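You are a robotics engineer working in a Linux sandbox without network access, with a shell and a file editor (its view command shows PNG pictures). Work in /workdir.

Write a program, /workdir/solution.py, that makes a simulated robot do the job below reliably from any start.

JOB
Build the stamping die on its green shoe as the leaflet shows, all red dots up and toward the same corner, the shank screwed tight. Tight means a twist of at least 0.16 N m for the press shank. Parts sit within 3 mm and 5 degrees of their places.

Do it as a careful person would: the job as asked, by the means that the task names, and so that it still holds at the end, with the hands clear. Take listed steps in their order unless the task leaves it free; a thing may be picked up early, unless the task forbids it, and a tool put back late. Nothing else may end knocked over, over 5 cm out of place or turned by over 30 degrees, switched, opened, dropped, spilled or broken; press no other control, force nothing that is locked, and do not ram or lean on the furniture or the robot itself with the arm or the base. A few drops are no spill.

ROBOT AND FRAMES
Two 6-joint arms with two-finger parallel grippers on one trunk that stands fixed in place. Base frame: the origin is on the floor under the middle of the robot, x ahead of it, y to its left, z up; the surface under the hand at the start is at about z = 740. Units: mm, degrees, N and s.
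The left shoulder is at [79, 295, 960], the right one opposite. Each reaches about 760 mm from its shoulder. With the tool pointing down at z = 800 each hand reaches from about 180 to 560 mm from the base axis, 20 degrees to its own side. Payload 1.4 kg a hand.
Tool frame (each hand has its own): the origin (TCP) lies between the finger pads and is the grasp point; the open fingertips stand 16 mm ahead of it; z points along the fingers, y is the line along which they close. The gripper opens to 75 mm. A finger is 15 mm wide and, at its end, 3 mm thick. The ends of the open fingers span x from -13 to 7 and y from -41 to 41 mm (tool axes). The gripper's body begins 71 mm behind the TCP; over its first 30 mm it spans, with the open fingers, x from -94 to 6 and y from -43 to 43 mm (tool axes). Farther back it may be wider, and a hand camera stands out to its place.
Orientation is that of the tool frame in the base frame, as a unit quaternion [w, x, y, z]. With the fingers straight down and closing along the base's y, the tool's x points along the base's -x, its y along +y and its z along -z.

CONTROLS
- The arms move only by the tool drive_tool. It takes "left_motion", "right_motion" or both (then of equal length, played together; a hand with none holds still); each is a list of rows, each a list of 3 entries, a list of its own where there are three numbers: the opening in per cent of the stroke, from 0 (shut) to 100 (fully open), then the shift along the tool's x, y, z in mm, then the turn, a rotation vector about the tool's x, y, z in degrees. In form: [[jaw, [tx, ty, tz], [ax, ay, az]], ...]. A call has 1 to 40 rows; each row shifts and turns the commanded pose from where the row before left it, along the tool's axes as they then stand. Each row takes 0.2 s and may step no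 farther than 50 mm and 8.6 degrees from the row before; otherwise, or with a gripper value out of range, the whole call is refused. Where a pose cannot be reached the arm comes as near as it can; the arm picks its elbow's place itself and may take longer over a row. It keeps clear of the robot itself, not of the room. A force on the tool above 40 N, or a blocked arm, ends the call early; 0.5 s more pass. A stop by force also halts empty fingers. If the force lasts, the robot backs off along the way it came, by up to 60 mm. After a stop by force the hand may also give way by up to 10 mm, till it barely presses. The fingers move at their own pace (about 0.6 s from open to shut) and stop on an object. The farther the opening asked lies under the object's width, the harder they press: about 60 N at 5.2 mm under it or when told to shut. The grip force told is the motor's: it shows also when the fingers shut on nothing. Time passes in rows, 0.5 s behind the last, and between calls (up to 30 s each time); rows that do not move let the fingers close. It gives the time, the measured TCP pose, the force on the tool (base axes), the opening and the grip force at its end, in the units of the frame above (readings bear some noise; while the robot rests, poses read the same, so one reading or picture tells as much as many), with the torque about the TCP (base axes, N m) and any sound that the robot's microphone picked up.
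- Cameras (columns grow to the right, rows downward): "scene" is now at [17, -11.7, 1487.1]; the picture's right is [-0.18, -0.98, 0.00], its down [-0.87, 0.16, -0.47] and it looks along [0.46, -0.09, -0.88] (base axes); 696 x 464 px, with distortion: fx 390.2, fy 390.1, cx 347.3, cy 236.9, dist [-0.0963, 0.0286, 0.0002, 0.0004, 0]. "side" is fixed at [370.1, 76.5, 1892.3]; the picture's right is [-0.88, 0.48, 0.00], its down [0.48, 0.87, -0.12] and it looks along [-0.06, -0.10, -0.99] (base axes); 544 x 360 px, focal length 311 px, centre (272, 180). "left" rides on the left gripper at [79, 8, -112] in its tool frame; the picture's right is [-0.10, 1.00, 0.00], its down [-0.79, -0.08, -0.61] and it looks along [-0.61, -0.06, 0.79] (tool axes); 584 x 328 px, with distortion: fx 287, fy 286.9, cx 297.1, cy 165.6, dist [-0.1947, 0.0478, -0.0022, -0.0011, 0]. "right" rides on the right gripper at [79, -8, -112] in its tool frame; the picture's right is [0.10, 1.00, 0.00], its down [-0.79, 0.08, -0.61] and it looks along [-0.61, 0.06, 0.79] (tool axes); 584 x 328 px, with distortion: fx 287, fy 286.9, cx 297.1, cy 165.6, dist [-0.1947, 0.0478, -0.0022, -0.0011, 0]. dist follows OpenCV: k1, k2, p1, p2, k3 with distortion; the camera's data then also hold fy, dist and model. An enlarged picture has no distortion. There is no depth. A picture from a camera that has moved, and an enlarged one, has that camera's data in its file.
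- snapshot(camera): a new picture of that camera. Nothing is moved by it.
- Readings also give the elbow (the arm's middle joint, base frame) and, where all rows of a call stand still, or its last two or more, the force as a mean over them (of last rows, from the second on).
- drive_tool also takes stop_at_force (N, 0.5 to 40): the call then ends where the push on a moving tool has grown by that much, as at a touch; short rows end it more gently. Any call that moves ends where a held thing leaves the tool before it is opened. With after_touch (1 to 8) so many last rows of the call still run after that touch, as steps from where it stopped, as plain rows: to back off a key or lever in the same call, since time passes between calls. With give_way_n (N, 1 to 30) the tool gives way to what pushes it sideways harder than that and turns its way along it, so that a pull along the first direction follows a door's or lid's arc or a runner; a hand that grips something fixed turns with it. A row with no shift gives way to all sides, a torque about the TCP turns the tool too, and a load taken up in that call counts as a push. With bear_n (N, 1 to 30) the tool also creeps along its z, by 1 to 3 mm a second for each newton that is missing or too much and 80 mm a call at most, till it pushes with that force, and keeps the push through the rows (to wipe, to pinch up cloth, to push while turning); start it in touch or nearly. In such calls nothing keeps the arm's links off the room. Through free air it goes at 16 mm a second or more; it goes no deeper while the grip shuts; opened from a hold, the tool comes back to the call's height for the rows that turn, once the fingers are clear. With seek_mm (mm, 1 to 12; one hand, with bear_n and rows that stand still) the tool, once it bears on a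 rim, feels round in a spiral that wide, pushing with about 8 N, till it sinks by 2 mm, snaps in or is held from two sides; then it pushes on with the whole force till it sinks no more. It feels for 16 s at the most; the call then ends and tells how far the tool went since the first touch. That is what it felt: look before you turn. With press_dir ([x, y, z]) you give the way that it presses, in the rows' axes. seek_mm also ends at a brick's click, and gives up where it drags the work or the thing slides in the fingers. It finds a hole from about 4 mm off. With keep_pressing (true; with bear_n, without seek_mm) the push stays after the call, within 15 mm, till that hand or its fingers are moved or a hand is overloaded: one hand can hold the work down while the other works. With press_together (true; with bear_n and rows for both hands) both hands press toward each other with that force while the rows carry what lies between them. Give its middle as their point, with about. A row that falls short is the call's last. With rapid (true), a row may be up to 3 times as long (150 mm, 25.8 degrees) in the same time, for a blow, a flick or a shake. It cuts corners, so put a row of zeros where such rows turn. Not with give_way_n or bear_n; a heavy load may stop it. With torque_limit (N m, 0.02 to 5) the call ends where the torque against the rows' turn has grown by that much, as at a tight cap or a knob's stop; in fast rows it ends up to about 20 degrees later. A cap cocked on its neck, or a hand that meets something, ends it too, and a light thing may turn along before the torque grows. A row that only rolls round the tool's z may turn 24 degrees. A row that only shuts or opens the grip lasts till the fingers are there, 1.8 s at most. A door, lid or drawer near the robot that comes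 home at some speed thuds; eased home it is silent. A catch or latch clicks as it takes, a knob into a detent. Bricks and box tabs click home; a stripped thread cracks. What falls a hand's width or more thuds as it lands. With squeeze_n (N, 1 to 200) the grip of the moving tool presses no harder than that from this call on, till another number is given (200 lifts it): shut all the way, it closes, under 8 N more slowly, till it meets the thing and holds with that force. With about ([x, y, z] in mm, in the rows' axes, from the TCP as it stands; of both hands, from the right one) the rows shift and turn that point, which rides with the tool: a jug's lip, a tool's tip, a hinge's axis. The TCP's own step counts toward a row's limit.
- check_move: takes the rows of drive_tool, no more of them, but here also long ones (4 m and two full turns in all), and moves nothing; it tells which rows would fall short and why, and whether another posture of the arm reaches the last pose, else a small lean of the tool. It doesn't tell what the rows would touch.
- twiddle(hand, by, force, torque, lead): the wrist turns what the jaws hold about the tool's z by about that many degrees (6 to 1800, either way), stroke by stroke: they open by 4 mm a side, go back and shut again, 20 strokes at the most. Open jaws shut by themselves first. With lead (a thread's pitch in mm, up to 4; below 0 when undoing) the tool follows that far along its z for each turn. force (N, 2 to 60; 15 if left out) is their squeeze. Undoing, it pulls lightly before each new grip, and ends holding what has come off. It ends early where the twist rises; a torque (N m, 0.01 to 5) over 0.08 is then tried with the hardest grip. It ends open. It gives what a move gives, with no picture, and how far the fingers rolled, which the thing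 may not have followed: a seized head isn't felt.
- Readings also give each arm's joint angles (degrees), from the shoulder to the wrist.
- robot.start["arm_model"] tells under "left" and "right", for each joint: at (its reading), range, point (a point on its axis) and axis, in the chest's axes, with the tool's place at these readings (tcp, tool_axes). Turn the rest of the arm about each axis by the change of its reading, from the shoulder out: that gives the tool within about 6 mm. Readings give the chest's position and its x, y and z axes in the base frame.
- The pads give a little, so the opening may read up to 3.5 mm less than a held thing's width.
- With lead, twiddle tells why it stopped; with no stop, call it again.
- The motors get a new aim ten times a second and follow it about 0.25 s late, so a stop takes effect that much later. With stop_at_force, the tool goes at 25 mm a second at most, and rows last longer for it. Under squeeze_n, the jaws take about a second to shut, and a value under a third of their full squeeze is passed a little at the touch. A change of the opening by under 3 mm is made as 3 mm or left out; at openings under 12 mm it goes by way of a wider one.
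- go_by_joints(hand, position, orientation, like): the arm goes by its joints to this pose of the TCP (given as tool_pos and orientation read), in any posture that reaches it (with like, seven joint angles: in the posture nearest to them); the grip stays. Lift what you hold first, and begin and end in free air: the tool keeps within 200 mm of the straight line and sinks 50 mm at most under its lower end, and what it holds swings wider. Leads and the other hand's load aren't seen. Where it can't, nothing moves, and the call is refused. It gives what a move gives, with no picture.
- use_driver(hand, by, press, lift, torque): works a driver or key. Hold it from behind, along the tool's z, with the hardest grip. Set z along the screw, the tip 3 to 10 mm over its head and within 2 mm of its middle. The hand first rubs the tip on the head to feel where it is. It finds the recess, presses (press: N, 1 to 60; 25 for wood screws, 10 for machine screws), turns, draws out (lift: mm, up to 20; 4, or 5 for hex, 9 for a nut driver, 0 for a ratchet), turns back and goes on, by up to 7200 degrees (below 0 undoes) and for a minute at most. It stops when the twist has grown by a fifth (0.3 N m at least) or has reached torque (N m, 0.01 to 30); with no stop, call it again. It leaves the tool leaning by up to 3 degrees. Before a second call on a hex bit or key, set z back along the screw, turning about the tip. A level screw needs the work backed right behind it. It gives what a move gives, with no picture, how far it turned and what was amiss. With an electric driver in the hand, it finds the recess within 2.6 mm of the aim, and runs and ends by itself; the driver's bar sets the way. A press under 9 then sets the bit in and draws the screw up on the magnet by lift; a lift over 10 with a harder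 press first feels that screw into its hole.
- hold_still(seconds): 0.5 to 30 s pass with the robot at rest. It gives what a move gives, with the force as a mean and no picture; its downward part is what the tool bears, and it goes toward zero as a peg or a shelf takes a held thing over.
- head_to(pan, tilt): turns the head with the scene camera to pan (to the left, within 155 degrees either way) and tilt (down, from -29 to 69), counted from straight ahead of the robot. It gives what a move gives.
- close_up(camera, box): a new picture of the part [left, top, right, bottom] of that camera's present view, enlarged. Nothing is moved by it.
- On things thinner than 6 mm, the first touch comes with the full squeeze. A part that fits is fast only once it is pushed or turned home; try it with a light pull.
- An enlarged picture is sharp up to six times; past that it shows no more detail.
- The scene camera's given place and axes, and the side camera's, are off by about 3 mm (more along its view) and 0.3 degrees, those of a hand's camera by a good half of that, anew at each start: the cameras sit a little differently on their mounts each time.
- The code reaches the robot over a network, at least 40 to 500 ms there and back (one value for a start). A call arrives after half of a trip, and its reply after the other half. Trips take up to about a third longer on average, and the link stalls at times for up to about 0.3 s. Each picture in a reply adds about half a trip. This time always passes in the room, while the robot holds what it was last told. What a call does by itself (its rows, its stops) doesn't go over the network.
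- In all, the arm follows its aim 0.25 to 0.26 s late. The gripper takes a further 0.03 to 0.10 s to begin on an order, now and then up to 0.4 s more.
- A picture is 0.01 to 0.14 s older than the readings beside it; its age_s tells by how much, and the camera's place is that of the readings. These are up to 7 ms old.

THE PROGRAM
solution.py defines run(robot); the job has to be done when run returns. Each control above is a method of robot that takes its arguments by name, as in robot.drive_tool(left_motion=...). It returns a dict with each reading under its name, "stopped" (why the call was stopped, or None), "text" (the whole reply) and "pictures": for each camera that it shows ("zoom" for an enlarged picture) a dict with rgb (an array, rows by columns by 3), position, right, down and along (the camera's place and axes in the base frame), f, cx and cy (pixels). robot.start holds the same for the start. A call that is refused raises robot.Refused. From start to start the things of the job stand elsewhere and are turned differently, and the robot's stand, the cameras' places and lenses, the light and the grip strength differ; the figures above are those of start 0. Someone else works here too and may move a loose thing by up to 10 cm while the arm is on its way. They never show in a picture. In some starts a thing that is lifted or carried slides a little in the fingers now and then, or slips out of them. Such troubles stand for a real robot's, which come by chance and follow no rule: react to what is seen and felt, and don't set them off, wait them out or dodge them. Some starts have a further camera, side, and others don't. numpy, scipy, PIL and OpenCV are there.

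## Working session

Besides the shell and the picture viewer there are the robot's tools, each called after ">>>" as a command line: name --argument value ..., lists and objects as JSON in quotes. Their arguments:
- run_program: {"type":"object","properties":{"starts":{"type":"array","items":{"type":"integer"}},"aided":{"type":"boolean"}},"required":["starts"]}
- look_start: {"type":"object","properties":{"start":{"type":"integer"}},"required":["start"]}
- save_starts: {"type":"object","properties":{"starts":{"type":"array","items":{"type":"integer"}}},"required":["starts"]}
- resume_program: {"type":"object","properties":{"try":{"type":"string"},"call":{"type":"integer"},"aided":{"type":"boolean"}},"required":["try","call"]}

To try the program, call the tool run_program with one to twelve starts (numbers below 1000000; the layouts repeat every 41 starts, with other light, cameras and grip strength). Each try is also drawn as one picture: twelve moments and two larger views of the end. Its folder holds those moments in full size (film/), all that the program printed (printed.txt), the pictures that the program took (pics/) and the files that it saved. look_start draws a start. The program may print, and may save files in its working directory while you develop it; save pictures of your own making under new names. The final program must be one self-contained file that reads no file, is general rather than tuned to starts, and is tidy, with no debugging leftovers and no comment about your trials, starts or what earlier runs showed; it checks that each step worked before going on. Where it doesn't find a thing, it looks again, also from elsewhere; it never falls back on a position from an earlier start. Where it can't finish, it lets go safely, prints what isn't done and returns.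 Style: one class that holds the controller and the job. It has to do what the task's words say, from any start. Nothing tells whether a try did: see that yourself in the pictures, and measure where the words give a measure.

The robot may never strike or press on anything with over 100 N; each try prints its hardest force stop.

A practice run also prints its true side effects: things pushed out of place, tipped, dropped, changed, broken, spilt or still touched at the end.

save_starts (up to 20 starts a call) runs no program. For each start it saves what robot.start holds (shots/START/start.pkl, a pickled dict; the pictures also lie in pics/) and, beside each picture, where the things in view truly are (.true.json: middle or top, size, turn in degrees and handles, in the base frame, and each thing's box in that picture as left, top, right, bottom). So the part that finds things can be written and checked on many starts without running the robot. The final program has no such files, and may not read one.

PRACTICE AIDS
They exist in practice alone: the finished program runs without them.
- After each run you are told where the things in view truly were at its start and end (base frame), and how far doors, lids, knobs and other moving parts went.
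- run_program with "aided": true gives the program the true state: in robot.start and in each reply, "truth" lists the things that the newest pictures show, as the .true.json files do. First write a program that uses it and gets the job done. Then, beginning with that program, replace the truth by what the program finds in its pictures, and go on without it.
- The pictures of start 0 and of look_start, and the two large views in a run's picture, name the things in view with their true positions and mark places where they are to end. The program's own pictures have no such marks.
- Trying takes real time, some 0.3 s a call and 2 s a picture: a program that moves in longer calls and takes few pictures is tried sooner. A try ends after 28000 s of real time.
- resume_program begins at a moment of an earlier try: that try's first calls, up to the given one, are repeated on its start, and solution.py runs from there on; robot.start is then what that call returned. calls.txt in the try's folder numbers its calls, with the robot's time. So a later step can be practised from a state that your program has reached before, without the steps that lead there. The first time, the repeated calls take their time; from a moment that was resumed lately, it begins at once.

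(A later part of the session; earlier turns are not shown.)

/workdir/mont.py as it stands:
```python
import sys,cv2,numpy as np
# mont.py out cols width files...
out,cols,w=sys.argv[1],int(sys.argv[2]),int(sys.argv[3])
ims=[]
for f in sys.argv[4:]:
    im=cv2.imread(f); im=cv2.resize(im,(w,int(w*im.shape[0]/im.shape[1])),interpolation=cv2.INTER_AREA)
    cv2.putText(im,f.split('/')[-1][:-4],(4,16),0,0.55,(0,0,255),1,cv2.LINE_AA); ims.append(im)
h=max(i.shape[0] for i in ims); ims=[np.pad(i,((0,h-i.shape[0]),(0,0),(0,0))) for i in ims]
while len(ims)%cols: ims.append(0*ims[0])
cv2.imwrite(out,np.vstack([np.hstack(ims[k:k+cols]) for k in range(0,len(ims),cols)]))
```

>>> run_program --starts '[108,124,127,133,139,153,164,165,166,167,168,169]'

```text
start 108: the program ran to its end; ended at 937 s after 587 calls; force stops 0; side effects: none; picture: runs/058_start108/film.png
truly, at the start (base frame, mm): die shoe middle [424.0, -99.0, 756.0], turned -49.0 degrees; die insert middle [249.0, 200.0, 750.0], turned -89.0 degrees; guide pillar middle [481.0, -269.0, 802.0], turned -90.0 degrees; strip guide middle [256.0, 84.0, 747.0], turned 53.0 degrees; die spring middle [281.0, -252.0, 756.0], turned 169.0 degrees; guide pillar middle [482.0, -319.0, 802.0], turned -90.0 degrees; strip guide middle [281.0, -35.0, 747.0], turned 41.0 degrees; die spring middle [290.0, -152.0, 756.0], turned 99.0 degrees; stripper plate middle [346.0, 186.0, 744.0], turned -99.0 degrees; punch plate middle [452.0, 371.0, 746.0], turned -173.0 degrees; round punch middle [482.0, -369.0, 775.0], turned -90.0 degrees; square punch middle [381.0, -543.0, 769.0], turned 142.0 degrees; top plate middle [526.0, 221.0, 749.0], turned -17.0 degrees; press shank middle [581.0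, -314.0, 753.0], turned -138.0 degrees; shank rest middle [380.0, -390.0, 745.0], turned -90.0 degrees; tool block middle [482.0, -344.0, 755.0], turned -90.0 degrees
truly, at the end (base frame, mm): die shoe middle [424.0, -99.0, 756.0], turned -49.0 degrees; die insert middle [424.0, -99.0, 764.0], turned -48.0 degrees; guide pillar middle [386.0, -55.0, 802.0], turned -106.0 degrees; strip guide middle [446.0, -80.0, 771.0], turned 132.0 degrees; die spring middle [461.0, -144.0, 802.0], turned -90.0 degrees; guide pillar middle [461.0, -143.0, 802.0], turned -50.0 degrees; strip guide middle [402.0, -118.0, 771.0], turned 131.0 degrees; die spring middle [386.0, -55.0, 802.0], turned 50.0 degrees; stripper plate middle [424.0, -99.0, 782.0], turned -49.0 degrees; punch plate middle [423.0, -99.0, 824.0], turned -49.0 degrees; square punch middle [431.0, -108.0, 810.0], turned -50.0 degrees; top plate middle [423.0, -99.0, 839.0], turned 131.0 degrees; press shank middle [423.0, -99.0, 865.0], turned -113.0 degrees; shank rest middle [379.0, -386.0, 745.0], turned -90.0 degrees
The die is built.

start 124: the program ran to its end; ended at 1080 s after 734 calls; force stops 0; side effects: none; picture: runs/058_start124/film.png
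truly, at the start (base frame, mm): die shoe middle [535.0, -143.0, 756.0], turned 57.0 degrees; die insert middle [394.0, -161.0, 750.0], turned -121.0 degrees; guide pillar middle [510.0, -347.0, 802.0], turned -82.0 degrees; strip guide middle [470.0, 69.0, 747.0], turned 121.0 degrees; die spring middle [642.0, -388.0, 756.0], turned 25.0 degrees; guide pillar middle [517.0, -397.0, 802.0], turned -82.0 degrees; strip guide middle [311.0, -261.0, 747.0], turned -179.0 degrees; die spring middle [756.0, -361.0, 756.0], turned 132.0 degrees; stripper plate middle [385.0, 16.0, 744.0], turned -92.0 degrees; punch plate middle [494.0, 261.0, 746.0], turned 120.0 degrees; round punch middle [524.0, -446.0, 775.0], turned -82.0 degrees; square punch middle [338.0, -319.0, 769.0], turned 8.0 degrees; top plate middle [573.0, 52.0, 749.0], turned 69.0 degrees; press shank middle [611.0, -327.0, 753.0], turned -119.0 degrees; shank rest middle [430.0, -440.0, 745.0], turned -90.0 degrees; tool block middle [520.0, -421.0, 755.0], turned -82.0 degrees
truly, at the end (base frame, mm): die shoe middle [535.0, -143.0, 756.0], turned 57.0 degrees; die insert middle [535.0, -142.0, 764.0], turned 57.0 degrees; guide pillar middle [504.0, -192.0, 802.0], turned -66.0 degrees; strip guide middle [511.0, -127.0, 771.0], turned 57.0 degrees; die spring middle [504.0, -192.0, 802.0], turned 36.0 degrees; guide pillar middle [567.0, -94.0, 802.0], turned -137.0 degrees; strip guide middle [559.0, -159.0, 771.0], turned -124.0 degrees; die spring middle [568.0, -94.0, 802.0], turned 142.0 degrees; stripper plate middle [536.0, -143.0, 782.0], turned 57.0 degrees; punch plate middle [536.0, -143.0, 824.0], turned 57.0 degrees; round punch middle [528.0, -157.0, 810.0], turned -33.0 degrees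; square punch middle [543.0, -133.0, 810.0], turned 58.0 degrees; top plate middle [536.0, -143.0, 839.0], turned 57.0 degrees; press shank middle [536.0, -143.0, 865.0], turned -51.0 degrees; shank rest middle [429.0, -439.0, 745.0], turned -90.0 degrees
Setback: the stripper isn't where it was.
Setback: the square punch slipped out of the fingers.
Setback: the shank slipped out of the fingers.
The die is built.

start 127: the program ran to its end; ended at 1130 s after 673 calls; force stops 0; side effects: none; picture: runs/058_start127/film.png
truly, at the start (base frame, mm): die shoe middle [450.0, -304.0, 756.0], turned -95.0 degrees; die insert middle [326.0, -367.0, 750.0], turned 129.0 degrees; guide pillar middle [501.0, -508.0, 802.0], turned -90.0 degrees; strip guide middle [550.0, -178.0, 747.0], turned -155.0 degrees; die spring middle [569.0, -262.0, 756.0], turned 105.0 degrees; guide pillar middle [501.0, -558.0, 802.0], turned -90.0 degrees; strip guide middle [443.0, -90.0, 747.0], turned -177.0 degrees; die spring middle [399.0, -456.0, 756.0], turned 79.0 degrees; stripper plate middle [337.0, 37.0, 744.0], turned 5.0 degrees; punch plate middle [320.0, -191.0, 746.0], turned 74.0 degrees; round punch middle [501.0, -608.0, 775.0], turned -90.0 degrees; square punch middle [707.0, -575.0, 769.0], turned -5.0 degrees; top plate middle [577.0, -32.0, 749.0], turned -127.0 degrees; press shank middle [564.0, -390.0, 753.0], turned -115.0 degrees; shank rest middle [430.0, -590.0, 745.0], turned -90.0 degrees; tool block middle [501.0, -583.0, 755.0], turned -90.0 degrees
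truly, at the end (base frame, mm): die shoe middle [450.0, -304.0, 756.0], turned -95.0 degrees; die insert middle [450.0, -304.0, 764.0], turned -95.0 degrees; guide pillar middle [455.0, -246.0, 802.0], turned -51.0 degrees; strip guide middle [479.0, -307.0, 771.0], turned 85.0 degrees; die spring middle [444.0, -362.0, 802.0], turned 116.0 degrees; guide pillar middle [445.0, -361.0, 802.0], turned -63.0 degrees; strip guide middle [421.0, -302.0, 771.0], turned 85.0 degrees; die spring middle [455.0, -246.0, 802.0], turned 120.0 degrees; stripper plate middle [450.0, -304.0, 782.0], turned -95.0 degrees; punch plate middle [449.0, -303.0, 824.0], turned -95.0 degrees; round punch middle [451.0, -287.0, 810.0], turned -111.0 degrees; square punch middle [449.0, -316.0, 810.0], turned 85.0 degrees; top plate middle [450.0, -303.0, 839.0], turned 86.0 degrees; press shank middle [450.0, -303.0, 865.0], turned -112.0 degrees; shank rest middle [432.0, -591.0, 745.0], turned -90.0 degrees
Setback: the guide isn't where it was.
Setback: the guide slipped out of the fingers.
Setback: the top plate slipped out of the fingers.
The die is built.

start 133: the program ran to its end; ended at 1194 s after 719 calls; force stops 0; side effects: none; picture: runs/058_start133/film.png
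truly, at the start (base frame, mm): die shoe middle [387.0, -126.0, 756.0], turned -75.0 degrees; die insert middle [259.0, -221.0, 750.0], turned -174.0 degrees; guide pillar middle [506.0, -323.0, 802.0], turned -90.0 degrees; strip guide middle [502.0, -110.0, 747.0], turned 49.0 degrees; die spring middle [432.0, -285.0, 756.0], turned 64.0 degrees; guide pillar middle [507.0, -373.0, 802.0], turned -90.0 degrees; strip guide middle [387.0, 12.0, 747.0], turned 160.0 degrees; die spring middle [263.0, -343.0, 756.0], turned -23.0 degrees; stripper plate middle [293.0, 174.0, 744.0], turned -62.0 degrees; punch plate middle [417.0, 131.0, 746.0], turned 77.0 degrees; round punch middle [507.0, -423.0, 775.0], turned -90.0 degrees; square punch middle [517.0, -196.0, 769.0], turned 84.0 degrees; top plate middle [542.0, 75.0, 749.0], turned 90.0 degrees; press shank middle [350.0, -309.0, 753.0], turned 91.0 degrees; shank rest middle [380.0, -440.0, 745.0], turned -90.0 degrees; tool block middle [507.0, -398.0, 755.0], turned -90.0 degrees
truly, at the end (base frame, mm): die shoe middle [387.0, -126.0, 756.0], turned -75.0 degrees; die insert middle [387.0, -126.0, 764.0], turned -74.0 degrees; guide pillar middle [402.0, -181.0, 802.0], turned -87.0 degrees; strip guide middle [415.0, -119.0, 771.0], turned 105.0 degrees; die spring middle [372.0, -69.0, 802.0], turned -54.0 degrees; guide pillar middle [372.0, -69.0, 802.0], turned 139.0 degrees; strip guide middle [359.0, -134.0, 771.0], turned 105.0 degrees; die spring middle [402.0, -181.0, 802.0], turned -141.0 degrees; stripper plate middle [387.0, -125.0, 782.0], turned -75.0 degrees; punch plate middle [387.0, -125.0, 824.0], turned -75.0 degrees; round punch middle [383.0, -109.0, 810.0], turned 149.0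 degrees; square punch middle [390.0, -136.0, 810.0], turned -76.0 degrees; top plate middle [387.0, -125.0, 839.0], turned 106.0 degrees; press shank middle [387.0, -125.0, 865.0], turned 48.0 degrees; shank rest middle [384.0, -442.0, 745.0], turned -90.0 degrees
Setback: the insert slipped out of the fingers.
Setback: the punch plate slipped out of the fingers.
Setback: the punch plate slipped out of the fingers.
Setback: the shank slipped out of the fingers.
The die is built.

start 139: the program ran to its end; ended at 931 s after 629 calls; force stops 0; side effects: none; picture: runs/058_start139/film.png
truly, at the start (base frame, mm): die shoe middle [537.0, -174.0, 756.0], turned -87.0 degrees; die insert middle [374.0, -107.0, 750.0], turned -175.0 degrees; guide pillar middle [495.0, -331.0, 802.0], turned -89.0 degrees; strip guide middle [495.0, 0.0, 747.0], turned -132.0 degrees; die spring middle [389.0, -299.0, 756.0], turned 21.0 degrees; guide pillar middle [496.0, -381.0, 802.0], turned -89.0 degrees; strip guide middle [297.0, -76.0, 747.0], turned -118.0 degrees; die spring middle [596.0, -345.0, 756.0], turned 104.0 degrees; stripper plate middle [340.0, 56.0, 744.0], turned -103.0 degrees; punch plate middle [386.0, 233.0, 746.0], turned 55.0 degrees; round punch middle [497.0, -431.0, 775.0], turned -89.0 degrees; square punch middle [453.0, -334.0, 769.0], turned -172.0 degrees; top plate middle [533.0, 182.0, 749.0], turned -101.0 degrees; press shank middle [679.0, -327.0, 753.0], turned 15.0 degrees; shank rest middle [430.0, -440.0, 745.0], turned -90.0 degrees; tool block middle [497.0, -406.0, 755.0], turned -89.0 degrees
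truly, at the end (base frame, mm): die shoe middle [537.0, -174.0, 756.0], turned -87.0 degrees; die insert middle [537.0, -174.0, 764.0], turned -87.0 degrees; guide pillar middle [535.0, -116.0, 802.0], turned 81.0 degrees; strip guide middle [567.0, -172.0, 771.0], turned -87.0 degrees; die spring middle [536.0, -116.0, 802.0], turned -96.0 degrees; guide pillar middle [540.0, -232.0, 802.0], turned -85.0 degrees; strip guide middle [509.0, -176.0, 771.0], turned -86.0 degrees; die spring middle [540.0, -232.0, 802.0], turned 117.0 degrees; stripper plate middle [538.0, -174.0, 782.0], turned -88.0 degrees; punch plate middle [538.0, -173.0, 824.0], turned -88.0 degrees; round punch middle [537.0, -158.0, 810.0], turned -148.0 degrees; square punch middle [538.0, -186.0, 810.0], turned 92.0 degrees; top plate middle [538.0, -173.0, 839.0], turned -88.0 degrees; press shank middle [538.0, -173.0, 865.0], turned -163.0 degrees; shank rest middle [432.0, -440.0, 745.0], turned -90.0 degrees
The die is built.

start 153: the program ran to its end; ended at 1101 s after 625 calls; force stops 0; side effects: none; picture: runs/058_start153/film.png
truly, at the start (base frame, mm): die shoe middle [334.0, -207.0, 756.0], turned -9.0 degrees; die insert middle [239.0, -68.0, 750.0], turned -165.0 degrees; guide pillar middle [400.0, -370.0, 802.0], turned -79.0 degrees; strip guide middle [474.0, 64.0, 747.0], turned 135.0 degrees; die spring middle [218.0, -364.0, 756.0], turned 156.0 degrees; guide pillar middle [409.0, -419.0, 802.0], turned -79.0 degrees; strip guide middle [285.0, 46.0, 747.0], turned 162.0 degrees; die spring middle [407.0, -69.0, 756.0], turned 123.0 degrees; stripper plate middle [237.0, 200.0, 744.0], turned 6.0 degrees; punch plate middle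 [360.0, 200.0, 746.0], turned -90.0 degrees; round punch middle [418.0, -468.0, 775.0], turned -79.0 degrees; square punch middle [280.0, -513.0, 769.0], turned -4.0 degrees; top plate middle [492.0, 186.0, 749.0], turned -18.0 degrees; press shank middle [550.0, -380.0, 753.0], turned -159.0 degrees; shank rest middle [330.0, -440.0, 745.0], turned -90.0 degrees; tool block middle [413.0, -444.0, 755.0], turned -79.0 degrees
truly, at the end (base frame, mm): die shoe middle [334.0, -206.0, 756.0], turned -9.0 degrees; die insert middle [334.0, -206.0, 764.0], turned -9.0 degrees; guide pillar middle [391.0, -216.0, 802.0], turned -23.0 degrees; strip guide middle [339.0, -177.0, 771.0], turned 171.0 degrees; die spring middle [391.0, -216.0, 802.0], turned 130.0 degrees; guide pillar middle [277.0, -197.0, 802.0], turned -6.0 degrees; strip guide middle [330.0, -235.0, 771.0], turned -9.0 degrees; die spring middle [277.0, -197.0, 802.0], turned 112.0 degrees; stripper plate middle [334.0, -207.0, 782.0], turned -9.0 degrees; punch plate middle [334.0, -206.0, 824.0], turned -10.0 degrees; square punch middle [346.0, -209.0, 810.0], turned -10.0 degrees; top plate middle [334.0, -206.0, 839.0], turned 170.0 degrees; press shank middle [334.0, -206.0, 865.0], turned -76.0 degrees; shank rest middle [333.0, -443.0, 745.0], turned -90.0 degrees; tool block middle [413.0, -444.0, 755.0], turned -79.0 degrees
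Setback: the guide doesn't go down.
Setback: the guide isn't where it was.
The die is built.

start 164: the program ran to its end; ended at 1031 s after 669 calls; force stops 0; side effects: none; picture: runs/058_start164/film.png
truly, at the start (base frame, mm): die shoe middle [306.0, -85.0, 756.0], turned 54.0 degrees; die insert middle [354.0, 97.0, 750.0], turned 30.0 degrees; guide pillar middle [561.0, -239.0, 802.0], turned -103.0 degrees; strip guide middle [252.0, 52.0, 747.0], turned 18.0 degrees; die spring middle [451.0, -140.0, 756.0], turned 105.0 degrees; guide pillar middle [550.0, -288.0, 802.0], turned -103.0 degrees; strip guide middle [446.0, -66.0, 747.0], turned 59.0 degrees; die spring middle [389.0, -240.0, 756.0], turned 155.0 degrees; stripper plate middle [265.0, 204.0, 744.0], turned 96.0 degrees; punch plate middle [475.0, 334.0, 746.0], turned 6.0 degrees; round punch middle [539.0, -337.0, 775.0], turned -103.0 degrees; square punch middle [292.0, -362.0, 769.0], turned -162.0 degrees; top plate middle [463.0, 106.0, 749.0], turned -76.0 degrees; press shank middle [427.0, -509.0, 753.0], turned -123.0 degrees; shank rest middle [380.0, -390.0, 745.0], turned -90.0 degrees; tool block middle [544.0, -312.0, 755.0], turned -103.0 degrees
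truly, at the end (base frame, mm): die shoe middle [306.0, -85.0, 756.0], turned 54.0 degrees; die insert middle [306.0, -86.0, 764.0], turned 54.0 degrees; guide pillar middle [341.0, -39.0, 802.0], turned 144.0 degrees; strip guide middle [282.0, -69.0, 771.0], turned 54.0 degrees; die spring middle [271.0, -132.0, 802.0], turned 159.0 degrees; guide pillar middle [272.0, -133.0, 802.0], turned 132.0 degrees; strip guide middle [330.0, -102.0, 771.0], turned 54.0 degrees; die spring middle [341.0, -39.0, 802.0], turned -152.0 degrees; stripper plate middle [306.0, -86.0, 782.0], turned 54.0 degrees; punch plate middle [306.0, -86.0, 824.0], turned 53.0 degrees; round punch middle [296.0, -99.0, 810.0], turned -22.0 degrees; square punch middle [313.0, -77.0, 810.0], turned -126.0 degrees; top plate middle [307.0, -86.0, 839.0], turned -127.0 degrees; press shank middle [307.0, -86.0, 865.0], turned -16.0 degrees; shank rest middle [382.0, -391.0, 745.0], turned -90.0 degrees
Setback: the punch plate isn't where it was.
Setback: the punch plate isn't where it was.
Setback: the punch plate isn't where it was.
Setback: the punch plate isn't where it was.
Setback: the punch plate isn't where it was.
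Setback: the punch plate can't be reached.
The die is built.

start 165: the program ran to its end; ended at 1060 s after 714 calls; force stops 0; side effects: none; picture: runs/058_start165/film.png
truly, at the start (base frame, mm): die shoe middle [535.0, -143.0, 756.0], turned 57.0 degrees; die insert middle [394.0, -161.0, 750.0], turned -121.0 degrees; guide pillar middle [510.0, -347.0, 802.0], turned -82.0 degrees; strip guide middle [470.0, 69.0, 747.0], turned 121.0 degrees; die spring middle [642.0, -388.0, 756.0], turned 25.0 degrees; guide pillar middle [517.0, -397.0, 802.0], turned -82.0 degrees; strip guide middle [311.0, -261.0, 747.0], turned -179.0 degrees; die spring middle [756.0, -361.0, 756.0], turned 132.0 degrees; stripper plate middle [385.0, 16.0, 744.0], turned -92.0 degrees; punch plate middle [494.0, 261.0, 746.0], turned 120.0 degrees; round punch middle [524.0, -446.0, 775.0], turned -82.0 degrees; square punch middle [338.0, -319.0, 769.0], turned 8.0 degrees; top plate middle [573.0, 52.0, 749.0], turned 69.0 degrees; press shank middle [611.0, -327.0, 753.0], turned -119.0 degrees; shank rest middle [430.0, -440.0, 745.0], turned -90.0 degrees; tool block middle [520.0, -421.0, 755.0], turned -82.0 degrees
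truly, at the end (base frame, mm): die shoe middle [535.0, -143.0, 756.0], turned 57.0 degrees; die insert middle [535.0, -143.0, 764.0], turned 57.0 degrees; guide pillar middle [504.0, -191.0, 802.0], turned -67.0 degrees; strip guide middle [511.0, -128.0, 771.0], turned 57.0 degrees; die spring middle [504.0, -191.0, 802.0], turned 6.0 degrees; guide pillar middle [567.0, -94.0, 802.0], turned 105.0 degrees; strip guide middle [559.0, -158.0, 771.0], turned 57.0 degrees; die spring middle [567.0, -93.0, 802.0], turned 99.0 degrees; stripper plate middle [535.0, -143.0, 782.0], turned 58.0 degrees; punch plate middle [535.0, -143.0, 824.0], turned 57.0 degrees; round punch middle [527.0, -156.0, 810.0], turned 162.0 degrees; square punch middle [542.0, -132.0, 810.0], turned 57.0 degrees; top plate middle [535.0, -142.0, 839.0], turned 57.0 degrees; press shank middle [535.0, -142.0, 865.0], turned -61.0 degrees; shank rest middle [429.0, -441.0, 745.0], turned -90.0 degrees
The die is built.

start 166: the program ran to its end; ended at 3189 s after 1255 calls; force stops 0; side effects: none; picture: runs/058_start166/film.png
truly, at the start (base frame, mm): die shoe middle [283.0, -262.0, 756.0], turned -3.0 degrees; die insert middle [455.0, 19.0, 750.0], turned 57.0 degrees; guide pillar middle [405.0, -393.0, 802.0], turned -88.0 degrees; strip guide middle [456.0, -170.0, 747.0], turned -47.0 degrees; die spring middle [419.0, -252.0, 756.0], turned 98.0 degrees; guide pillar middle [407.0, -443.0, 802.0], turned -88.0 degrees; strip guide middle [488.0, -255.0, 747.0], turned -153.0 degrees; die spring middle [272.0, -590.0, 756.0], turned 138.0 degrees; stripper plate middle [226.0, 124.0, 744.0], turned -86.0 degrees; punch plate middle [348.0,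 217.0, 746.0], turned -79.0 degrees; round punch middle [410.0, -493.0, 775.0], turned -88.0 degrees; square punch middle [541.0, -627.0, 769.0], turned -87.0 degrees; top plate middle [305.0, -92.0, 749.0], turned 29.0 degrees; press shank middle [577.0, -455.0, 753.0], turned 38.0 degrees; tool block middle [409.0, -468.0, 755.0], turned -88.0 degrees; shank rest middle [330.0, -540.0, 745.0], turned -90.0 degrees
truly, at the end (base frame, mm): die shoe middle [283.0, -262.0, 756.0], turned -3.0 degrees; die insert middle [283.0, -262.0, 764.0], turned -3.0 degrees; guide pillar middle [341.0, -265.0, 802.0], turned 12.0 degrees; strip guide middle [285.0, -233.0, 771.0], turned -3.0 degrees; die spring middle [341.0, -266.0, 802.0], turned 141.0 degrees; guide pillar middle [225.0, -258.0, 802.0], turned 62.0 degrees; strip guide middle [282.0, -290.0, 771.0], turned 177.0 degrees; die spring middle [225.0, -259.0, 802.0], turned -150.0 degrees; stripper plate middle [283.0, -261.0, 782.0], turned -3.0 degrees; punch plate middle [283.0, -262.0, 824.0], turned -4.0 degrees; round punch middle [267.0, -261.0, 810.0], turned -109.0 degrees; square punch middle [295.0, -262.0, 810.0], turned -4.0 degrees; top plate middle [282.0, -262.0, 839.0], turned -3.0 degrees; press shank middle [575.0, -446.0, 762.0], turned -64.0 degrees; shank rest middle [330.0, -540.0, 745.0], turned -90.0 degrees; tool block middle [408.0, -468.0, 755.0], turned -88.0 degrees
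Setback: the guide doesn't go down.
Setback: the arm can't get there.
Setback: the top plate isn't where it was.
Setback: the shank slipped out of the fingers.
Setback: the shank isn't where it was.
Setback: the shank isn't where it was.
Setback: the shank isn't where it was.
Setback: the shank can't be found.
Setback: the shank isn't where it was.
Setback: the shank can't be found.
Setback: the shank isn't where it was.
Setback: the shank can't be found.
Setback: the shank isn't where it was.
Setback: the shank can't be found.
Setback: the shank isn't where it was.
Setback: the shank isn't where it was.
Setback: the shank can't be found.
Setback: the shank isn't where it was.
Setback: the shank can't be found.
Setback: the shank isn't where it was.
Setback: the shank isn't where it was.
Setback: the shank can't be found.
Setback: the shank isn't where it was.
Setback: the shank can't be found.
Setback: the shank isn't where it was.
Setback: the shank can't be found.
Setback: the shank can't be found.
Setback: the shank isn't where it was.
Setback: the shank isn't where it was.
Setback: the shank can't be found.
Setback: the shank isn't where it was.
Setback: the shank can't be found.
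Setback: the shank isn't where it was.
Not done: screw the shank tight, square up the stack, put the shank's rest back.

start 167: the program ran to its end; ended at 883 s after 503 calls; force stops 0; side effects: none; picture: runs/058_start167/film.png
truly, at the start (base frame, mm): die shoe middle [434.0, -140.0, 756.0], turned 100.0 degrees; die insert middle [365.0, -388.0, 750.0], turned 96.0 degrees; guide pillar middle [443.0, -451.0, 802.0], turned -92.0 degrees; strip guide middle [494.0, -292.0, 747.0], turned 128.0 degrees; die spring middle [386.0, -312.0, 756.0], turned -150.0 degrees; guide pillar middle [441.0, -501.0, 802.0], turned -92.0 degrees; strip guide middle [254.0, -204.0, 747.0], turned -46.0 degrees; die spring middle [627.0, -519.0, 756.0], turned -80.0 degrees; stripper plate middle [269.0, -49.0, 744.0], turned 104.0 degrees; punch plate middle [360.0, 58.0, 746.0], turned -91.0 degrees; round punch middle [440.0, -551.0, 775.0], turned -92.0 degrees; square punch middle [310.0, -327.0, 769.0], turned -100.0 degrees; top plate middle [461.0, 105.0, 749.0], turned 112.0 degrees; press shank middle [374.0, -670.0, 753.0], turned 53.0 degrees; leaflet middle [671.0, -254.0, 873.0], turned -89.0 degrees; tool block middle [441.0, -526.0, 755.0], turned -92.0 degrees
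truly, at the end (base frame, mm): die shoe middle [434.0, -140.0, 756.0], turned 100.0 degrees; die insert middle [434.0, -140.0, 764.0], turned 100.0 degrees; guide pillar middle [443.0, -198.0, 802.0], turned 42.0 degrees; strip guide middle [405.0, -145.0, 771.0], turned 99.0 degrees; die spring middle [443.0, -198.0, 802.0], turned -51.0 degrees; guide pillar middle [425.0, -83.0, 802.0], turned 99.0 degrees; strip guide middle [462.0, -136.0, 771.0], turned -81.0 degrees; die spring middle [425.0, -84.0, 802.0], turned 42.0 degrees; stripper plate middle [434.0, -141.0, 782.0], turned 99.0 degrees; punch plate middle [434.0, -141.0, 824.0], turned 98.0 degrees; square punch middle [433.0, -129.0, 810.0], turned -81.0 degrees; top plate middle [435.0, -140.0, 839.0], turned 99.0 degrees; press shank middle [435.0, -140.0, 865.0], turned 29.0 degrees; shank rest middle [330.0, -591.0, 745.0], turned -90.0 degrees; tool block middle [441.0, -526.0, 755.0], turned -92.0 degrees
The die is built.

start 168: the program ran to its end; ended at 928 s after 614 calls; force stops 0; side effects: none; picture: runs/058_start168/film.png
truly, at the start (base frame, mm): die shoe middle [450.0, -304.0, 756.0], turned -95.0 degrees; die insert middle [326.0, -367.0, 750.0], turned 129.0 degrees; guide pillar middle [501.0, -507.0, 802.0], turned -90.0 degrees; strip guide middle [550.0, -178.0, 747.0], turned -155.0 degrees; die spring middle [569.0, -261.0, 756.0], turned 105.0 degrees; guide pillar middle [501.0, -557.0, 802.0], turned -90.0 degrees; strip guide middle [443.0, -90.0, 747.0], turned -177.0 degrees; die spring middle [399.0, -456.0, 756.0], turned 79.0 degrees; stripper plate middle [337.0, 37.0, 744.0], turned 5.0 degrees; punch plate middle [320.0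, -190.0, 746.0], turned 74.0 degrees; round punch middle [501.0, -607.0, 775.0], turned -90.0 degrees; square punch middle [707.0, -575.0, 769.0], turned -5.0 degrees; top plate middle [577.0, -31.0, 749.0], turned -127.0 degrees; press shank middle [565.0, -389.0, 753.0], turned -115.0 degrees; shank rest middle [430.0, -590.0, 745.0], turned -90.0 degrees; tool block middle [501.0, -582.0, 755.0], turned -90.0 degrees
truly, at the end (base frame, mm): die shoe middle [450.0, -304.0, 756.0], turned -95.0 degrees; die insert middle [451.0, -305.0, 764.0], turned -95.0 degrees; guide pillar middle [455.0, -246.0, 802.0], turned 38.0 degrees; strip guide middle [479.0, -307.0, 771.0], turned 85.0 degrees; die spring middle [445.0, -362.0, 802.0], turned 117.0 degrees; guide pillar middle [445.0, -362.0, 802.0], turned -18.0 degrees; strip guide middle [421.0, -301.0, 771.0], turned 85.0 degrees; die spring middle [455.0, -246.0, 802.0], turned -90.0 degrees; stripper plate middle [450.0, -304.0, 782.0], turned -95.0 degrees; punch plate middle [450.0, -303.0, 824.0], turned -95.0 degrees; round punch middle [452.0, -288.0, 810.0], turned -140.0 degrees; square punch middle [449.0, -316.0, 810.0], turned 85.0 degrees; top plate middle [450.0, -304.0, 839.0], turned -95.0 degrees; press shank middle [450.0, -304.0, 865.0], turned 112.0 degrees; shank rest middle [430.0, -590.0, 745.0], turned -90.0 degrees
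Setback: the insert isn't where it was.
The die is built.

start 169: the program ran to its end; ended at 754 s after 514 calls; force stops 0; side effects: none; picture: runs/058_start169/film.png
truly, at the start (base frame, mm): die shoe middle [426.0, -267.0, 756.0], turned 96.0 degrees; die insert middle [308.0, -137.0, 750.0], turned -25.0 degrees; guide pillar middle [544.0, -499.0, 802.0], turned -92.0 degrees; strip guide middle [268.0, -484.0, 747.0], turned 136.0 degrees; die spring middle [359.0, -507.0, 756.0], turned -180.0 degrees; guide pillar middle [542.0, -549.0, 802.0], turned -92.0 degrees; strip guide middle [235.0, -292.0, 747.0], turned 66.0 degrees; die spring middle [357.0, -658.0, 756.0], turned 115.0 degrees; stripper plate middle [308.0, 50.0, 744.0], turned 34.0 degrees; punch plate middle [439.0, -40.0, 746.0], turned 94.0 degrees; round punch middle [541.0, -599.0, 775.0], turned -92.0 degrees; square punch middle [353.0, -425.0, 769.0], turned 158.0 degrees; top plate middle [552.0, 72.0, 749.0], turned -108.0 degrees; press shank middle [465.0, -405.0, 753.0], turned -30.0 degrees; shank rest middle [380.0, -590.0, 745.0], turned -90.0 degrees
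truly, at the end (base frame, mm): die shoe middle [426.0, -267.0, 756.0], turned 96.0 degrees; die insert middle [426.0, -268.0, 764.0], turned 96.0 degrees; guide pillar middle [431.0, -324.0, 802.0], turned -74.0 degrees; strip guide middle [455.0, -264.0, 771.0], turned -85.0 degrees; die spring middle [431.0, -324.0, 802.0], turned -84.0 degrees; guide pillar middle [421.0, -209.0, 802.0], turned -142.0 degrees; strip guide middle [397.0, -270.0, 771.0], turned 96.0 degrees; die spring middle [421.0, -209.0, 802.0], turned -149.0 degrees; stripper plate middle [426.0, -267.0, 782.0], turned 95.0 degrees; punch plate middle [426.0, -266.0, 824.0], turned 95.0 degrees; round punch middle [428.0, -283.0, 810.0], turned 154.0 degrees; square punch middle [425.0, -255.0, 810.0], turned -84.0 degrees; top plate middle [426.0, -266.0, 839.0], turned 96.0 degrees; press shank middle [426.0, -266.0, 865.0], turned -91.0 degrees; shank rest middle [381.0, -591.0, 745.0], turned -90.0 degrees
The die is built.
```

```bash
cd /workdir; grep -n "SETBACK\|MARK\|seek" runs/058_start166/log.txt | sed -n '/MARK shank/,$p' | cut -c1-170 | head -90; ls runs/058_start166/film
```

```text
596: 730.9 MARK shank 463
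615: 757.2 SETBACK the shank slipped out of the fingers
616: 757.2 MARK recover 480
619: 762.3 seek shank 0.52 [ 575.73 -450.37  753.75] [ 0.99  0.09 -0.05]
620: 762.3 seek shank 0.52 [ 575.73 -450.37  753.75] [ 0.99  0.09 -0.05]
622: 771.6 seek shank 0.58 [ 570.   -446.23  753.75] [ 0.67  0.74 -0.05]
624: 771.6 MARK shank 494
628: 782.0 SETBACK the shank isn't where it was
629: 782.0 MARK recover 496
631: 786.8 seek shank 0.51 [ 575.79 -450.91  753.75] [ 0.99  0.15 -0.05]
632: 786.8 seek shank 0.51 [ 575.79 -450.91  753.75] [ 0.99  0.15 -0.05]
634: 796.1 seek shank 0.45 [ 575.1  -443.64  753.75] [ 0.62  0.78 -0.05]
635: 796.1 seek askew shank 0.11 [ 445.3  -394.72  765.94] [-0.18 -0.04  0.98]
636: 796.1 seek shank 0.51 [ 575.79 -450.91  753.75] [ 0.99  0.15 -0.05]
637: 796.1 seek askew shank 0.43 [ 209.09 -214.03  783.52] [ 0.97 -0.06  0.24]
639: 814.1 seek shank 0.00 [ 171.33 -402.41  753.75] [-0.29 -0.96 -0.05]
640: 814.1 seek askew shank 0.50 [ 211.85 -303.44  793.22] [ 0.55  0.15 -0.82]
642: 823.7 seek shank 0.22 [ 211.86 -220.85  763.5 ] [ 0. -0. -1.]
643: 823.7 seek askew shank 0.31 [ 243.17 -241.27  851.39] [0.04 0.99 0.11]
645: 834.0 seek shank 0.40 [ 121.44 -456.59  753.75] [-0.03 -1.   -0.05]
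646: 834.0 seek askew shank 0.22 [ 372.4  -555.16  778.28] [-0.   -1.    0.03]
649: 848.5 seek shank 0.13 [168.13 308.97 753.75] [-0.22 -0.97 -0.05]
650: 848.5 seek askew shank 0.07 [161.94 313.89 756.15] [-0.22 -0.98 -0.02]
653: 855.9 seek shank 0.55 [ 569.51 -442.14  753.75] [-0.82 -0.56 -0.05]
656: 860.0 seek shank 0.52 [ 577.44 -439.96  753.75] [-0.78 -0.62 -0.05]
657: 860.0 seek askew shank 0.38 [ 338.31 -311.26  800.99] [0.04 0.93 0.37]
659: 871.1 seek shank 0.22 [ 577.38 -114.85  753.75] [-0.17  0.98 -0.05]
660: 871.1 seek askew shank 0.22 [ 337.   -228.14  795.41] [-0.91  0.06 -0.4 ]
663: 889.0 seek shank 0.30 [597.49  19.86 753.75] [-0.77  0.63 -0.05]
664: 889.0 seek askew shank 0.20 [597.56  17.62 751.08] [-0.81  0.58 -0.1 ]
667: 900.5 seek shank 0.56 [ 575.61 -443.82  753.75] [ 0.72  0.7  -0.05]
669: 900.5 MARK shank 532
673: 908.2 SETBACK the shank isn't where it was
674: 908.2 MARK recover 534
676: 914.2 seek shank 0.52 [ 575.63 -450.59  753.75] [ 0.99  0.12 -0.05]
677: 914.2 seek shank 0.52 [ 575.63 -450.59  753.75] [ 0.99  0.12 -0.05]
679: 923.7 seek shank 0.56 [ 568.7  -445.26  753.75] [ 0.71  0.71 -0.05]
681: 923.7 MARK shank 547
685: 934.7 SETBACK the shank isn't where it was
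686: 934.7 MARK recover 549
688: 939.5 seek shank 0.52 [ 575.6  -450.66  753.75] [ 0.99  0.13 -0.05]
689: 939.5 seek shank 0.52 [ 575.6  -450.66  753.75] [ 0.99  0.13 -0.05]
691: 949.0 seek shank 0.36 [ 573.49 -443.74  753.75] [ 0.67  0.74 -0.05]
692: 949.0 seek askew shank 0.11 [ 442.93 -385.88  765.79] [-0.04 -0.46  0.89]
693: 949.0 seek shank 0.52 [ 575.6  -450.66  753.75] [ 0.99  0.13 -0.05]
694: 949.0 seek askew shank 0.40 [ 199.61 -274.99  804.56] [ 0.44 -0.09 -0.89]
696: 966.4 seek shank 0.03 [ 234.52 -383.66  763.5 ] [-0. -0. -1.]
697: 966.4 seek askew shank 0.40 [ 294.86 -315.68  848.37] [0.06 0.99 0.11]
699: 980.8 seek shank 0.07 [ 176.78 -217.91  753.75] [ 0.99 -0.09 -0.05]
700: 980.8 seek askew shank 0.33 [ 218.52 -239.01  859.12] [-0.05 -0.99 -0.13]
702: 990.0 seek shank 0.46 [ 122.7  -452.9   753.75] [ 0.04 -1.   -0.05]
703: 990.0 seek askew shank 0.47 [ 122.46 -453.21  746.65] [ 0.02 -0.95 -0.31]
706:1004.3 seek shank 0.29 [148.54 155.45 753.75] [ 0.05  1.   -0.05]
707:1004.3 seek askew shank 0.24 [149.5  156.47 755.13] [0.06 1.   0.  ]
710:1016.3 seek shank 0.48 [ 577.41 -443.01  753.75] [ 0.86  0.52 -0.05]
711:1016.3 seek askew shank 0.41 [ 328.71 -531.66  760.09] [-0.27  0.1   0.96]
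713:1024.6 seek shank 0.50 [ 580.6  -444.47  753.75] [ 0.82  0.57 -0.05]
714:1024.6 seek askew shank 0.38 [ 336.75 -311.2   798.81] [0.04 0.93 0.37]
716:1035.3 seek shank 0.33 [ 581.22 -195.74  753.75] [ 0.2   0.98 -0.05]
717:1035.3 seek askew shank 0.23 [ 343.51 -244.39  793.05] [0.1  0.03 1.  ]
720:1054.0 seek shank 0.32 [599.37  15.69 753.75] [-0.55  0.83 -0.05]
721:1054.0 seek askew shank 0.25 [599.52  15.7  753.77] [-0.54  0.84 -0.05]
724:1065.6 seek shank 0.36 [ 574.09 -443.39  753.75] [ 0.67  0.74 -0.05]
725:1065.6 seek askew shank 0.33 [ 576.16 -442.74  757.64] [0.66 0.74 0.08]
727:1069.4 seek shank 0.27 [ 696.35 -353.79  753.75] [ 0.05 -1.   -0.05]
728:1069.4 seek askew shank 0.23 [ 699.53 -353.25  756.28] [ 0.07 -1.   -0.05]
729:1069.4 MARK shank 585
730:1069.4 SETBACK the shank can't be found
731:1069.4 MARK recover 585
733:1075.7 seek shank 0.50 [ 575.81 -450.89  753.75] [ 0.99  0.15 -0.05]
734:1075.7 seek shank 0.50 [ 575.81 -450.89  753.75] [ 0.99  0.15 -0.05]
736:1085.2 seek shank 0.56 [ 571.3  -444.02  753.75] [ 0.68  0.73 -0.05]
738:1085.2 MARK shank 598
742:1093.9 SETBACK the shank isn't where it was
743:1093.9 MARK recover 600
745:1099.9 seek shank 0.51 [ 575.72 -450.44  753.75] [ 0.99  0.1  -0.05]
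746:1099.9 seek shank 0.51 [ 575.72 -450.44  753.75] [ 0.99  0.1  -0.05]
748:1109.4 seek shank 0.47 [ 572.27 -444.15  753.75] [ 0.67  0.74 -0.05]
749:1109.4 seek askew shank 0.11 [ 445.61 -398.55  770.24] [ 0.12 -0.12 -0.98]
750:1109.4 seek shank 0.51 [ 575.72 -450.44  753.75] [ 0.99  0.1  -0.05]
751:1109.4 seek askew shank 0.38 [ 316.4  -210.92  815.15] [0.76 0.16 0.63]
753:1126.7 seek shank 0.35 [ 201.08 -301.44  763.5 ] [ 0. -0. -1.]
754:1126.7 seek askew shank 0.50 [ 208.61 -302.39  790.91] [ 0.46  0.19 -0.87]
756:1138.5 seek shank 0.14 [ 215.31 -219.78  763.5 ] [-0. -0. -1.]
757:1138.5 seek askew shank 0.36 [ 243.   -214.5   797.63] [-0.61  0.18  0.78]
759:1155.4 seek shank 0.40 [ 323.35 -530.9   753.75] [-0.72 -0.69 -0.05]
760:1155.4 seek askew shank 0.46 [ 317.26 -521.54  779.52] [ 0.4  -0.25 -0.88]
763:1171.5 seek shank 0.19 [152.52 130.85 753.75] [ 0.03  1.   -0.05]
764:1171.5 seek askew shank 0.13 [150.22 127.9  756.04] [ 0.04  1.   -0.06]
767:1183.1 seek shank 0.47 [ 569.3  -441.54  753.75] [-0.83 -0.55 -0.05]
00_0s.png
01_65s.png
02_129s.png
03_263s.png
04_466s.png
05_713s.png
06_1004s.png
07_1260s.png
08_1565s.png
09_2170s.png
10_2688s.png
11_3189s.png
```

View /workdir/runs/058_start166/film.png

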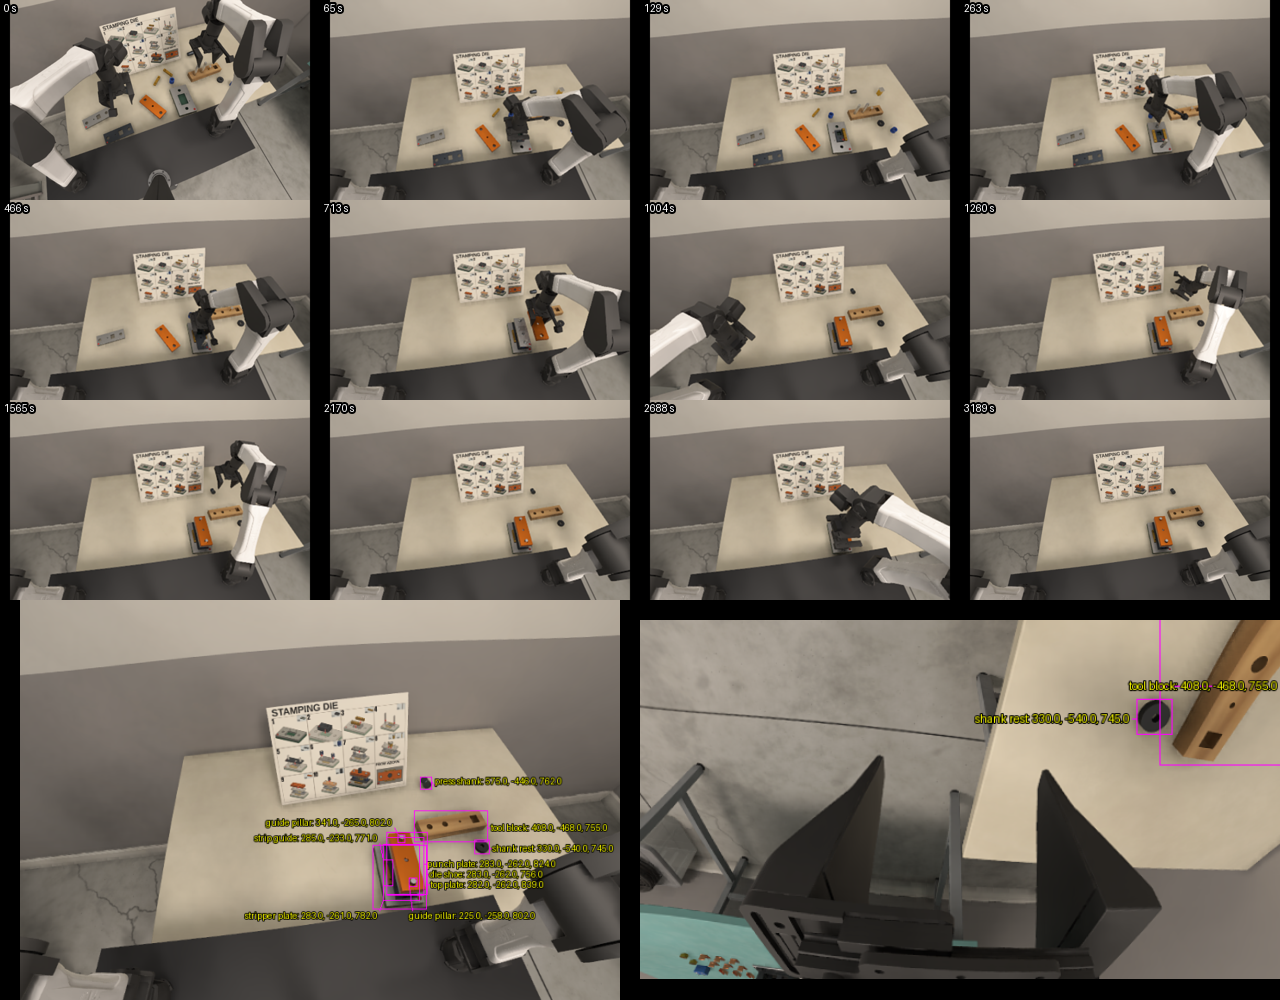

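```bash
cd /workdir; sed -n 596,632p runs/058_start166/log.txt | cut -c1-180; grep -n "look .* shank" runs/058_start166/log.txt | head -20
```

```text
 730.9 MARK shank 463
 730.9 plan shank 3.55 (np.float64(4.223041977615138), 'right', array([ 528.56, -464.33,  754.9 ])) None
 738.8    . r 16 miss [0.05 0.56 1.27 | 0.29 0.23 0.03] F [0.5, 1.0, -0.7] Tz -0.03 gap 62.80 0.10 
 739.9    . r 1 miss [0.35 0.76 1.68 | 0.04 0.31 0.10] F [0.0, -0.8, 0.5] Tz 0.00 gap 36.90 0.10 
 744.3    . r 19 miss [-0.09 -1.35 2.26 | 0.15 -0.25 -0.20] F [-4.2, -0.3, 0.1] Tz -0.01 gap 36.90 0.00 
 744.3   look 174 shank [0.73 0.73 0.92] f 559 rel [-1.57 -1.17 3.01 | -0.31 -0.31 0.23] 
 746.2    . r 4 miss [0.28 -1.05 0.11 | -0.23 -0.09 0.03] F [-0.2, 0.7, -0.5] Tz 0.03 gap 36.90 0.10 
 746.2   look 175 shank [0.7  0.7  0.93] f 584 rel [-0.38 -0.21 -0.19 | -0.12 -0.07 0.00] 
 748.6    . r 6 miss [3.22 0.18 2.10 | -0.21 -0.68 0.00] F [-0.6, 0.8, 1.0] Tz -0.01 gap 36.90 0.00 
 748.6   look 176 shank [0.71 0.71 0.94] f 717 rel [0.25 -0.09 -1.82 | -0.04 -0.11 -0.06] 
 749.9    . r 2 miss [-1.98 -0.40 -1.25 | 0.33 0.69 -0.05] F [-1.6, -0.3, 1.1] Tz -0.01 gap 36.90 0.00 
 749.9   look 177 shank [0.72 0.72 0.87] f 728 rel [-0.35 0.09 0.52 | 0.01 -0.06 0.01] 
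 751.0    . r 1 miss [-1.63 0.40 -2.29 | 0.18 0.29 0.06] F [-2.8, 0.0, -0.6] Tz -0.01 gap 36.90 0.10 
 751.0   look 178 shank [0.72 0.72 0.86] f 744 rel [-0.45 -0.34 -0.21 | -0.08 0.04 0.05] 
 752.1    . r 1 miss [0.55 0.34 -0.11 | -0.17 -0.08 0.07] F [-0.1, 0.1, -0.7] Tz 0.01 gap 36.90 0.00 
 753.1    . r 1 miss [0.36 0.14 -0.12 | -0.10 -0.00 0.04] F [-0.3, 0.3, 0.2] Tz -0.03 gap 25.20 59.80 
 755.2    . r 7 miss [-1.23 0.82 -2.44 | 0.25 0.12 0.04] F [5.0, -0.6, -2.5] Tz 0.01 gap 25.20 60.30 
 755.2   hold 179 shank 0.73 [0.48 0.27 0.15 | -0.10 0.19 -0.10]
 757.2    . r 25 miss [245.20 106.90 67.22 | -79.37 57.67 59.57] F [-2.7, -0.2, 0.0] Tz 0.01 gap 0.00 46.10 stopped in row 5 (right hand): the held thing left the tool; the command
 757.2 SETBACK the shank slipped out of the fingers
 757.2 MARK recover 480
 758.2    . r 1 miss [-0.00 0.00 0.20 | -0.03 0.03 0.08] F [0.1, -0.3, 0.0] Tz -0.03 gap 32.00 0.10 
 762.3    . r 17 miss [-0.63 -0.03 -0.03 | -0.12 0.13 -0.06] F [0.0, -0.6, 0.7] Tz -0.03 gap 32.00 0.00 
 762.3 seek shank 0.52 [ 575.73 -450.37  753.75] [ 0.99  0.09 -0.05]
 762.3 seek shank 0.52 [ 575.73 -450.37  753.75] [ 0.99  0.09 -0.05]
 771.6    . r 18 miss [-0.07 0.33 2.77 | 0.13 -0.38 -0.03] F [-0.1, -0.6, 0.5] Tz -0.01 gap 75.10 0.00 
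 771.6 seek shank 0.58 [ 570.   -446.23  753.75] [ 0.67  0.74 -0.05]
 771.6   look 181 shank [0.52 0.52 0.84] f 573 rel [6.69 -4.99 1.70 | 0.63 -4.71 1.28] 
 771.6 MARK shank 494
 771.6 plan shank inf (np.float64(4.4143410138862516), 'right', array([ 516.07, -368.06,  754.9 ])) None
 782.0    . r 26 miss [0.93 -0.00 -0.07 | -0.14 0.18 0.21] F [-0.8, 0.8, 0.5] Tz -0.05 gap 75.10 0.10 
 782.0   look 182 shank [0.17 0.17 0.54] f 657 rel [2.24 1.20 0.66 | 0.00 0.23 -0.32] FAILED
 782.0 SETBACK the shank isn't where it was
 782.0 MARK recover 496
 786.8    . r 19 miss [0.59 2.00 -1.25 | 0.24 -0.19 -0.45] F [0.9, -1.1, 0.6] Tz 0.02 gap 75.10 0.00 
 786.8 seek shank 0.51 [ 575.79 -450.91  753.75] [ 0.99  0.15 -0.05]
 786.8 seek shank 0.51 [ 575.79 -450.91  753.75] [ 0.99  0.15 -0.05]
601: 744.3   look 174 shank [0.73 0.73 0.92] f 559 rel [-1.57 -1.17 3.01 | -0.31 -0.31 0.23] 
603: 746.2   look 175 shank [0.7  0.7  0.93] f 584 rel [-0.38 -0.21 -0.19 | -0.12 -0.07 0.00] 
605: 748.6   look 176 shank [0.71 0.71 0.94] f 717 rel [0.25 -0.09 -1.82 | -0.04 -0.11 -0.06] 
607: 749.9   look 177 shank [0.72 0.72 0.87] f 728 rel [-0.35 0.09 0.52 | 0.01 -0.06 0.01] 
609: 751.0   look 178 shank [0.72 0.72 0.86] f 744 rel [-0.45 -0.34 -0.21 | -0.08 0.04 0.05] 
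623: 771.6   look 181 shank [0.52 0.52 0.84] f 573 rel [6.69 -4.99 1.70 | 0.63 -4.71 1.28] 
627: 782.0   look 182 shank [0.17 0.17 0.54] f 657 rel [2.24 1.20 0.66 | 0.00 0.23 -0.32] FAILED
654: 855.9   look 189 shank [0.47 0.47 0.79] f 718 rel [0.42 0.69 -0.34 | 0.11 0.02 0.17] FAILED
668: 900.5   look 194 shank [0.56 0.56 0.74] f 732 rel [-1.76 -6.14 7.28 | 1.10 -1.29 1.32] 
672: 908.2   look 195 shank [0.27 0.27 0.46] f 520 rel [-1.60 -1.51 1.30 | 0.10 -0.38 -0.23] FAILED
680: 923.7   look 197 shank [0.55 0.55 0.82] f 567 rel [8.77 -5.16 2.90 | 0.62 -6.11 1.26] 
684: 934.7   look 198 shank [0.21 0.21 0.42] f 636 rel [1.83 1.83 0.71 | -0.04 0.22 -0.32] FAILED
737:1085.2   look 211 shank [0.54 0.54 0.87] f 559 rel [4.62 -4.07 1.40 | 0.50 -3.44 0.91] 
741:1093.9   look 212 shank [0.24 0.24 0.68] f 570 rel [-1.71 -1.00 0.55 | -0.01 -0.17 -0.26] FAILED
794:1248.8   look 225 shank [0.55 0.55 0.9 ] f 556 rel [-4.59 -4.52 0.44 | 0.60 1.80 0.68] 
798:1260.1   look 226 shank [0.2  0.2  0.48] f 662 rel [1.59 1.52 0.35 | -0.03 0.15 -0.27] FAILED
825:1343.9   look 233 shank [0.43 0.43 0.77] f 724 rel [0.36 0.57 -0.23 | 0.08 0.01 0.14] FAILED
851:1408.2   look 240 shank [0.53 0.53 0.86] f 566 rel [1.49 -4.95 2.76 | 0.63 -2.23 1.02] 
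855:1419.1   look 241 shank [0.22 0.22 0.54] f 614 rel [-0.99 1.68 0.61 | -0.19 0.01 -0.24] FAILED
882:1497.4   look 248 shank [0.43 0.43 0.8 ] f 726 rel [0.35 0.56 -0.23 | 0.07 0.01 0.13] FAILED
```

```bash
cd /workdir; R=runs/058_start166; python3 mont.py v/m166.png 2 700 $R/look181.jpg $R/look182.jpg $R/look189.jpg $R/look194.jpg $R/look195.jpg $R/look198.jpg
```

```text
(no output)
```

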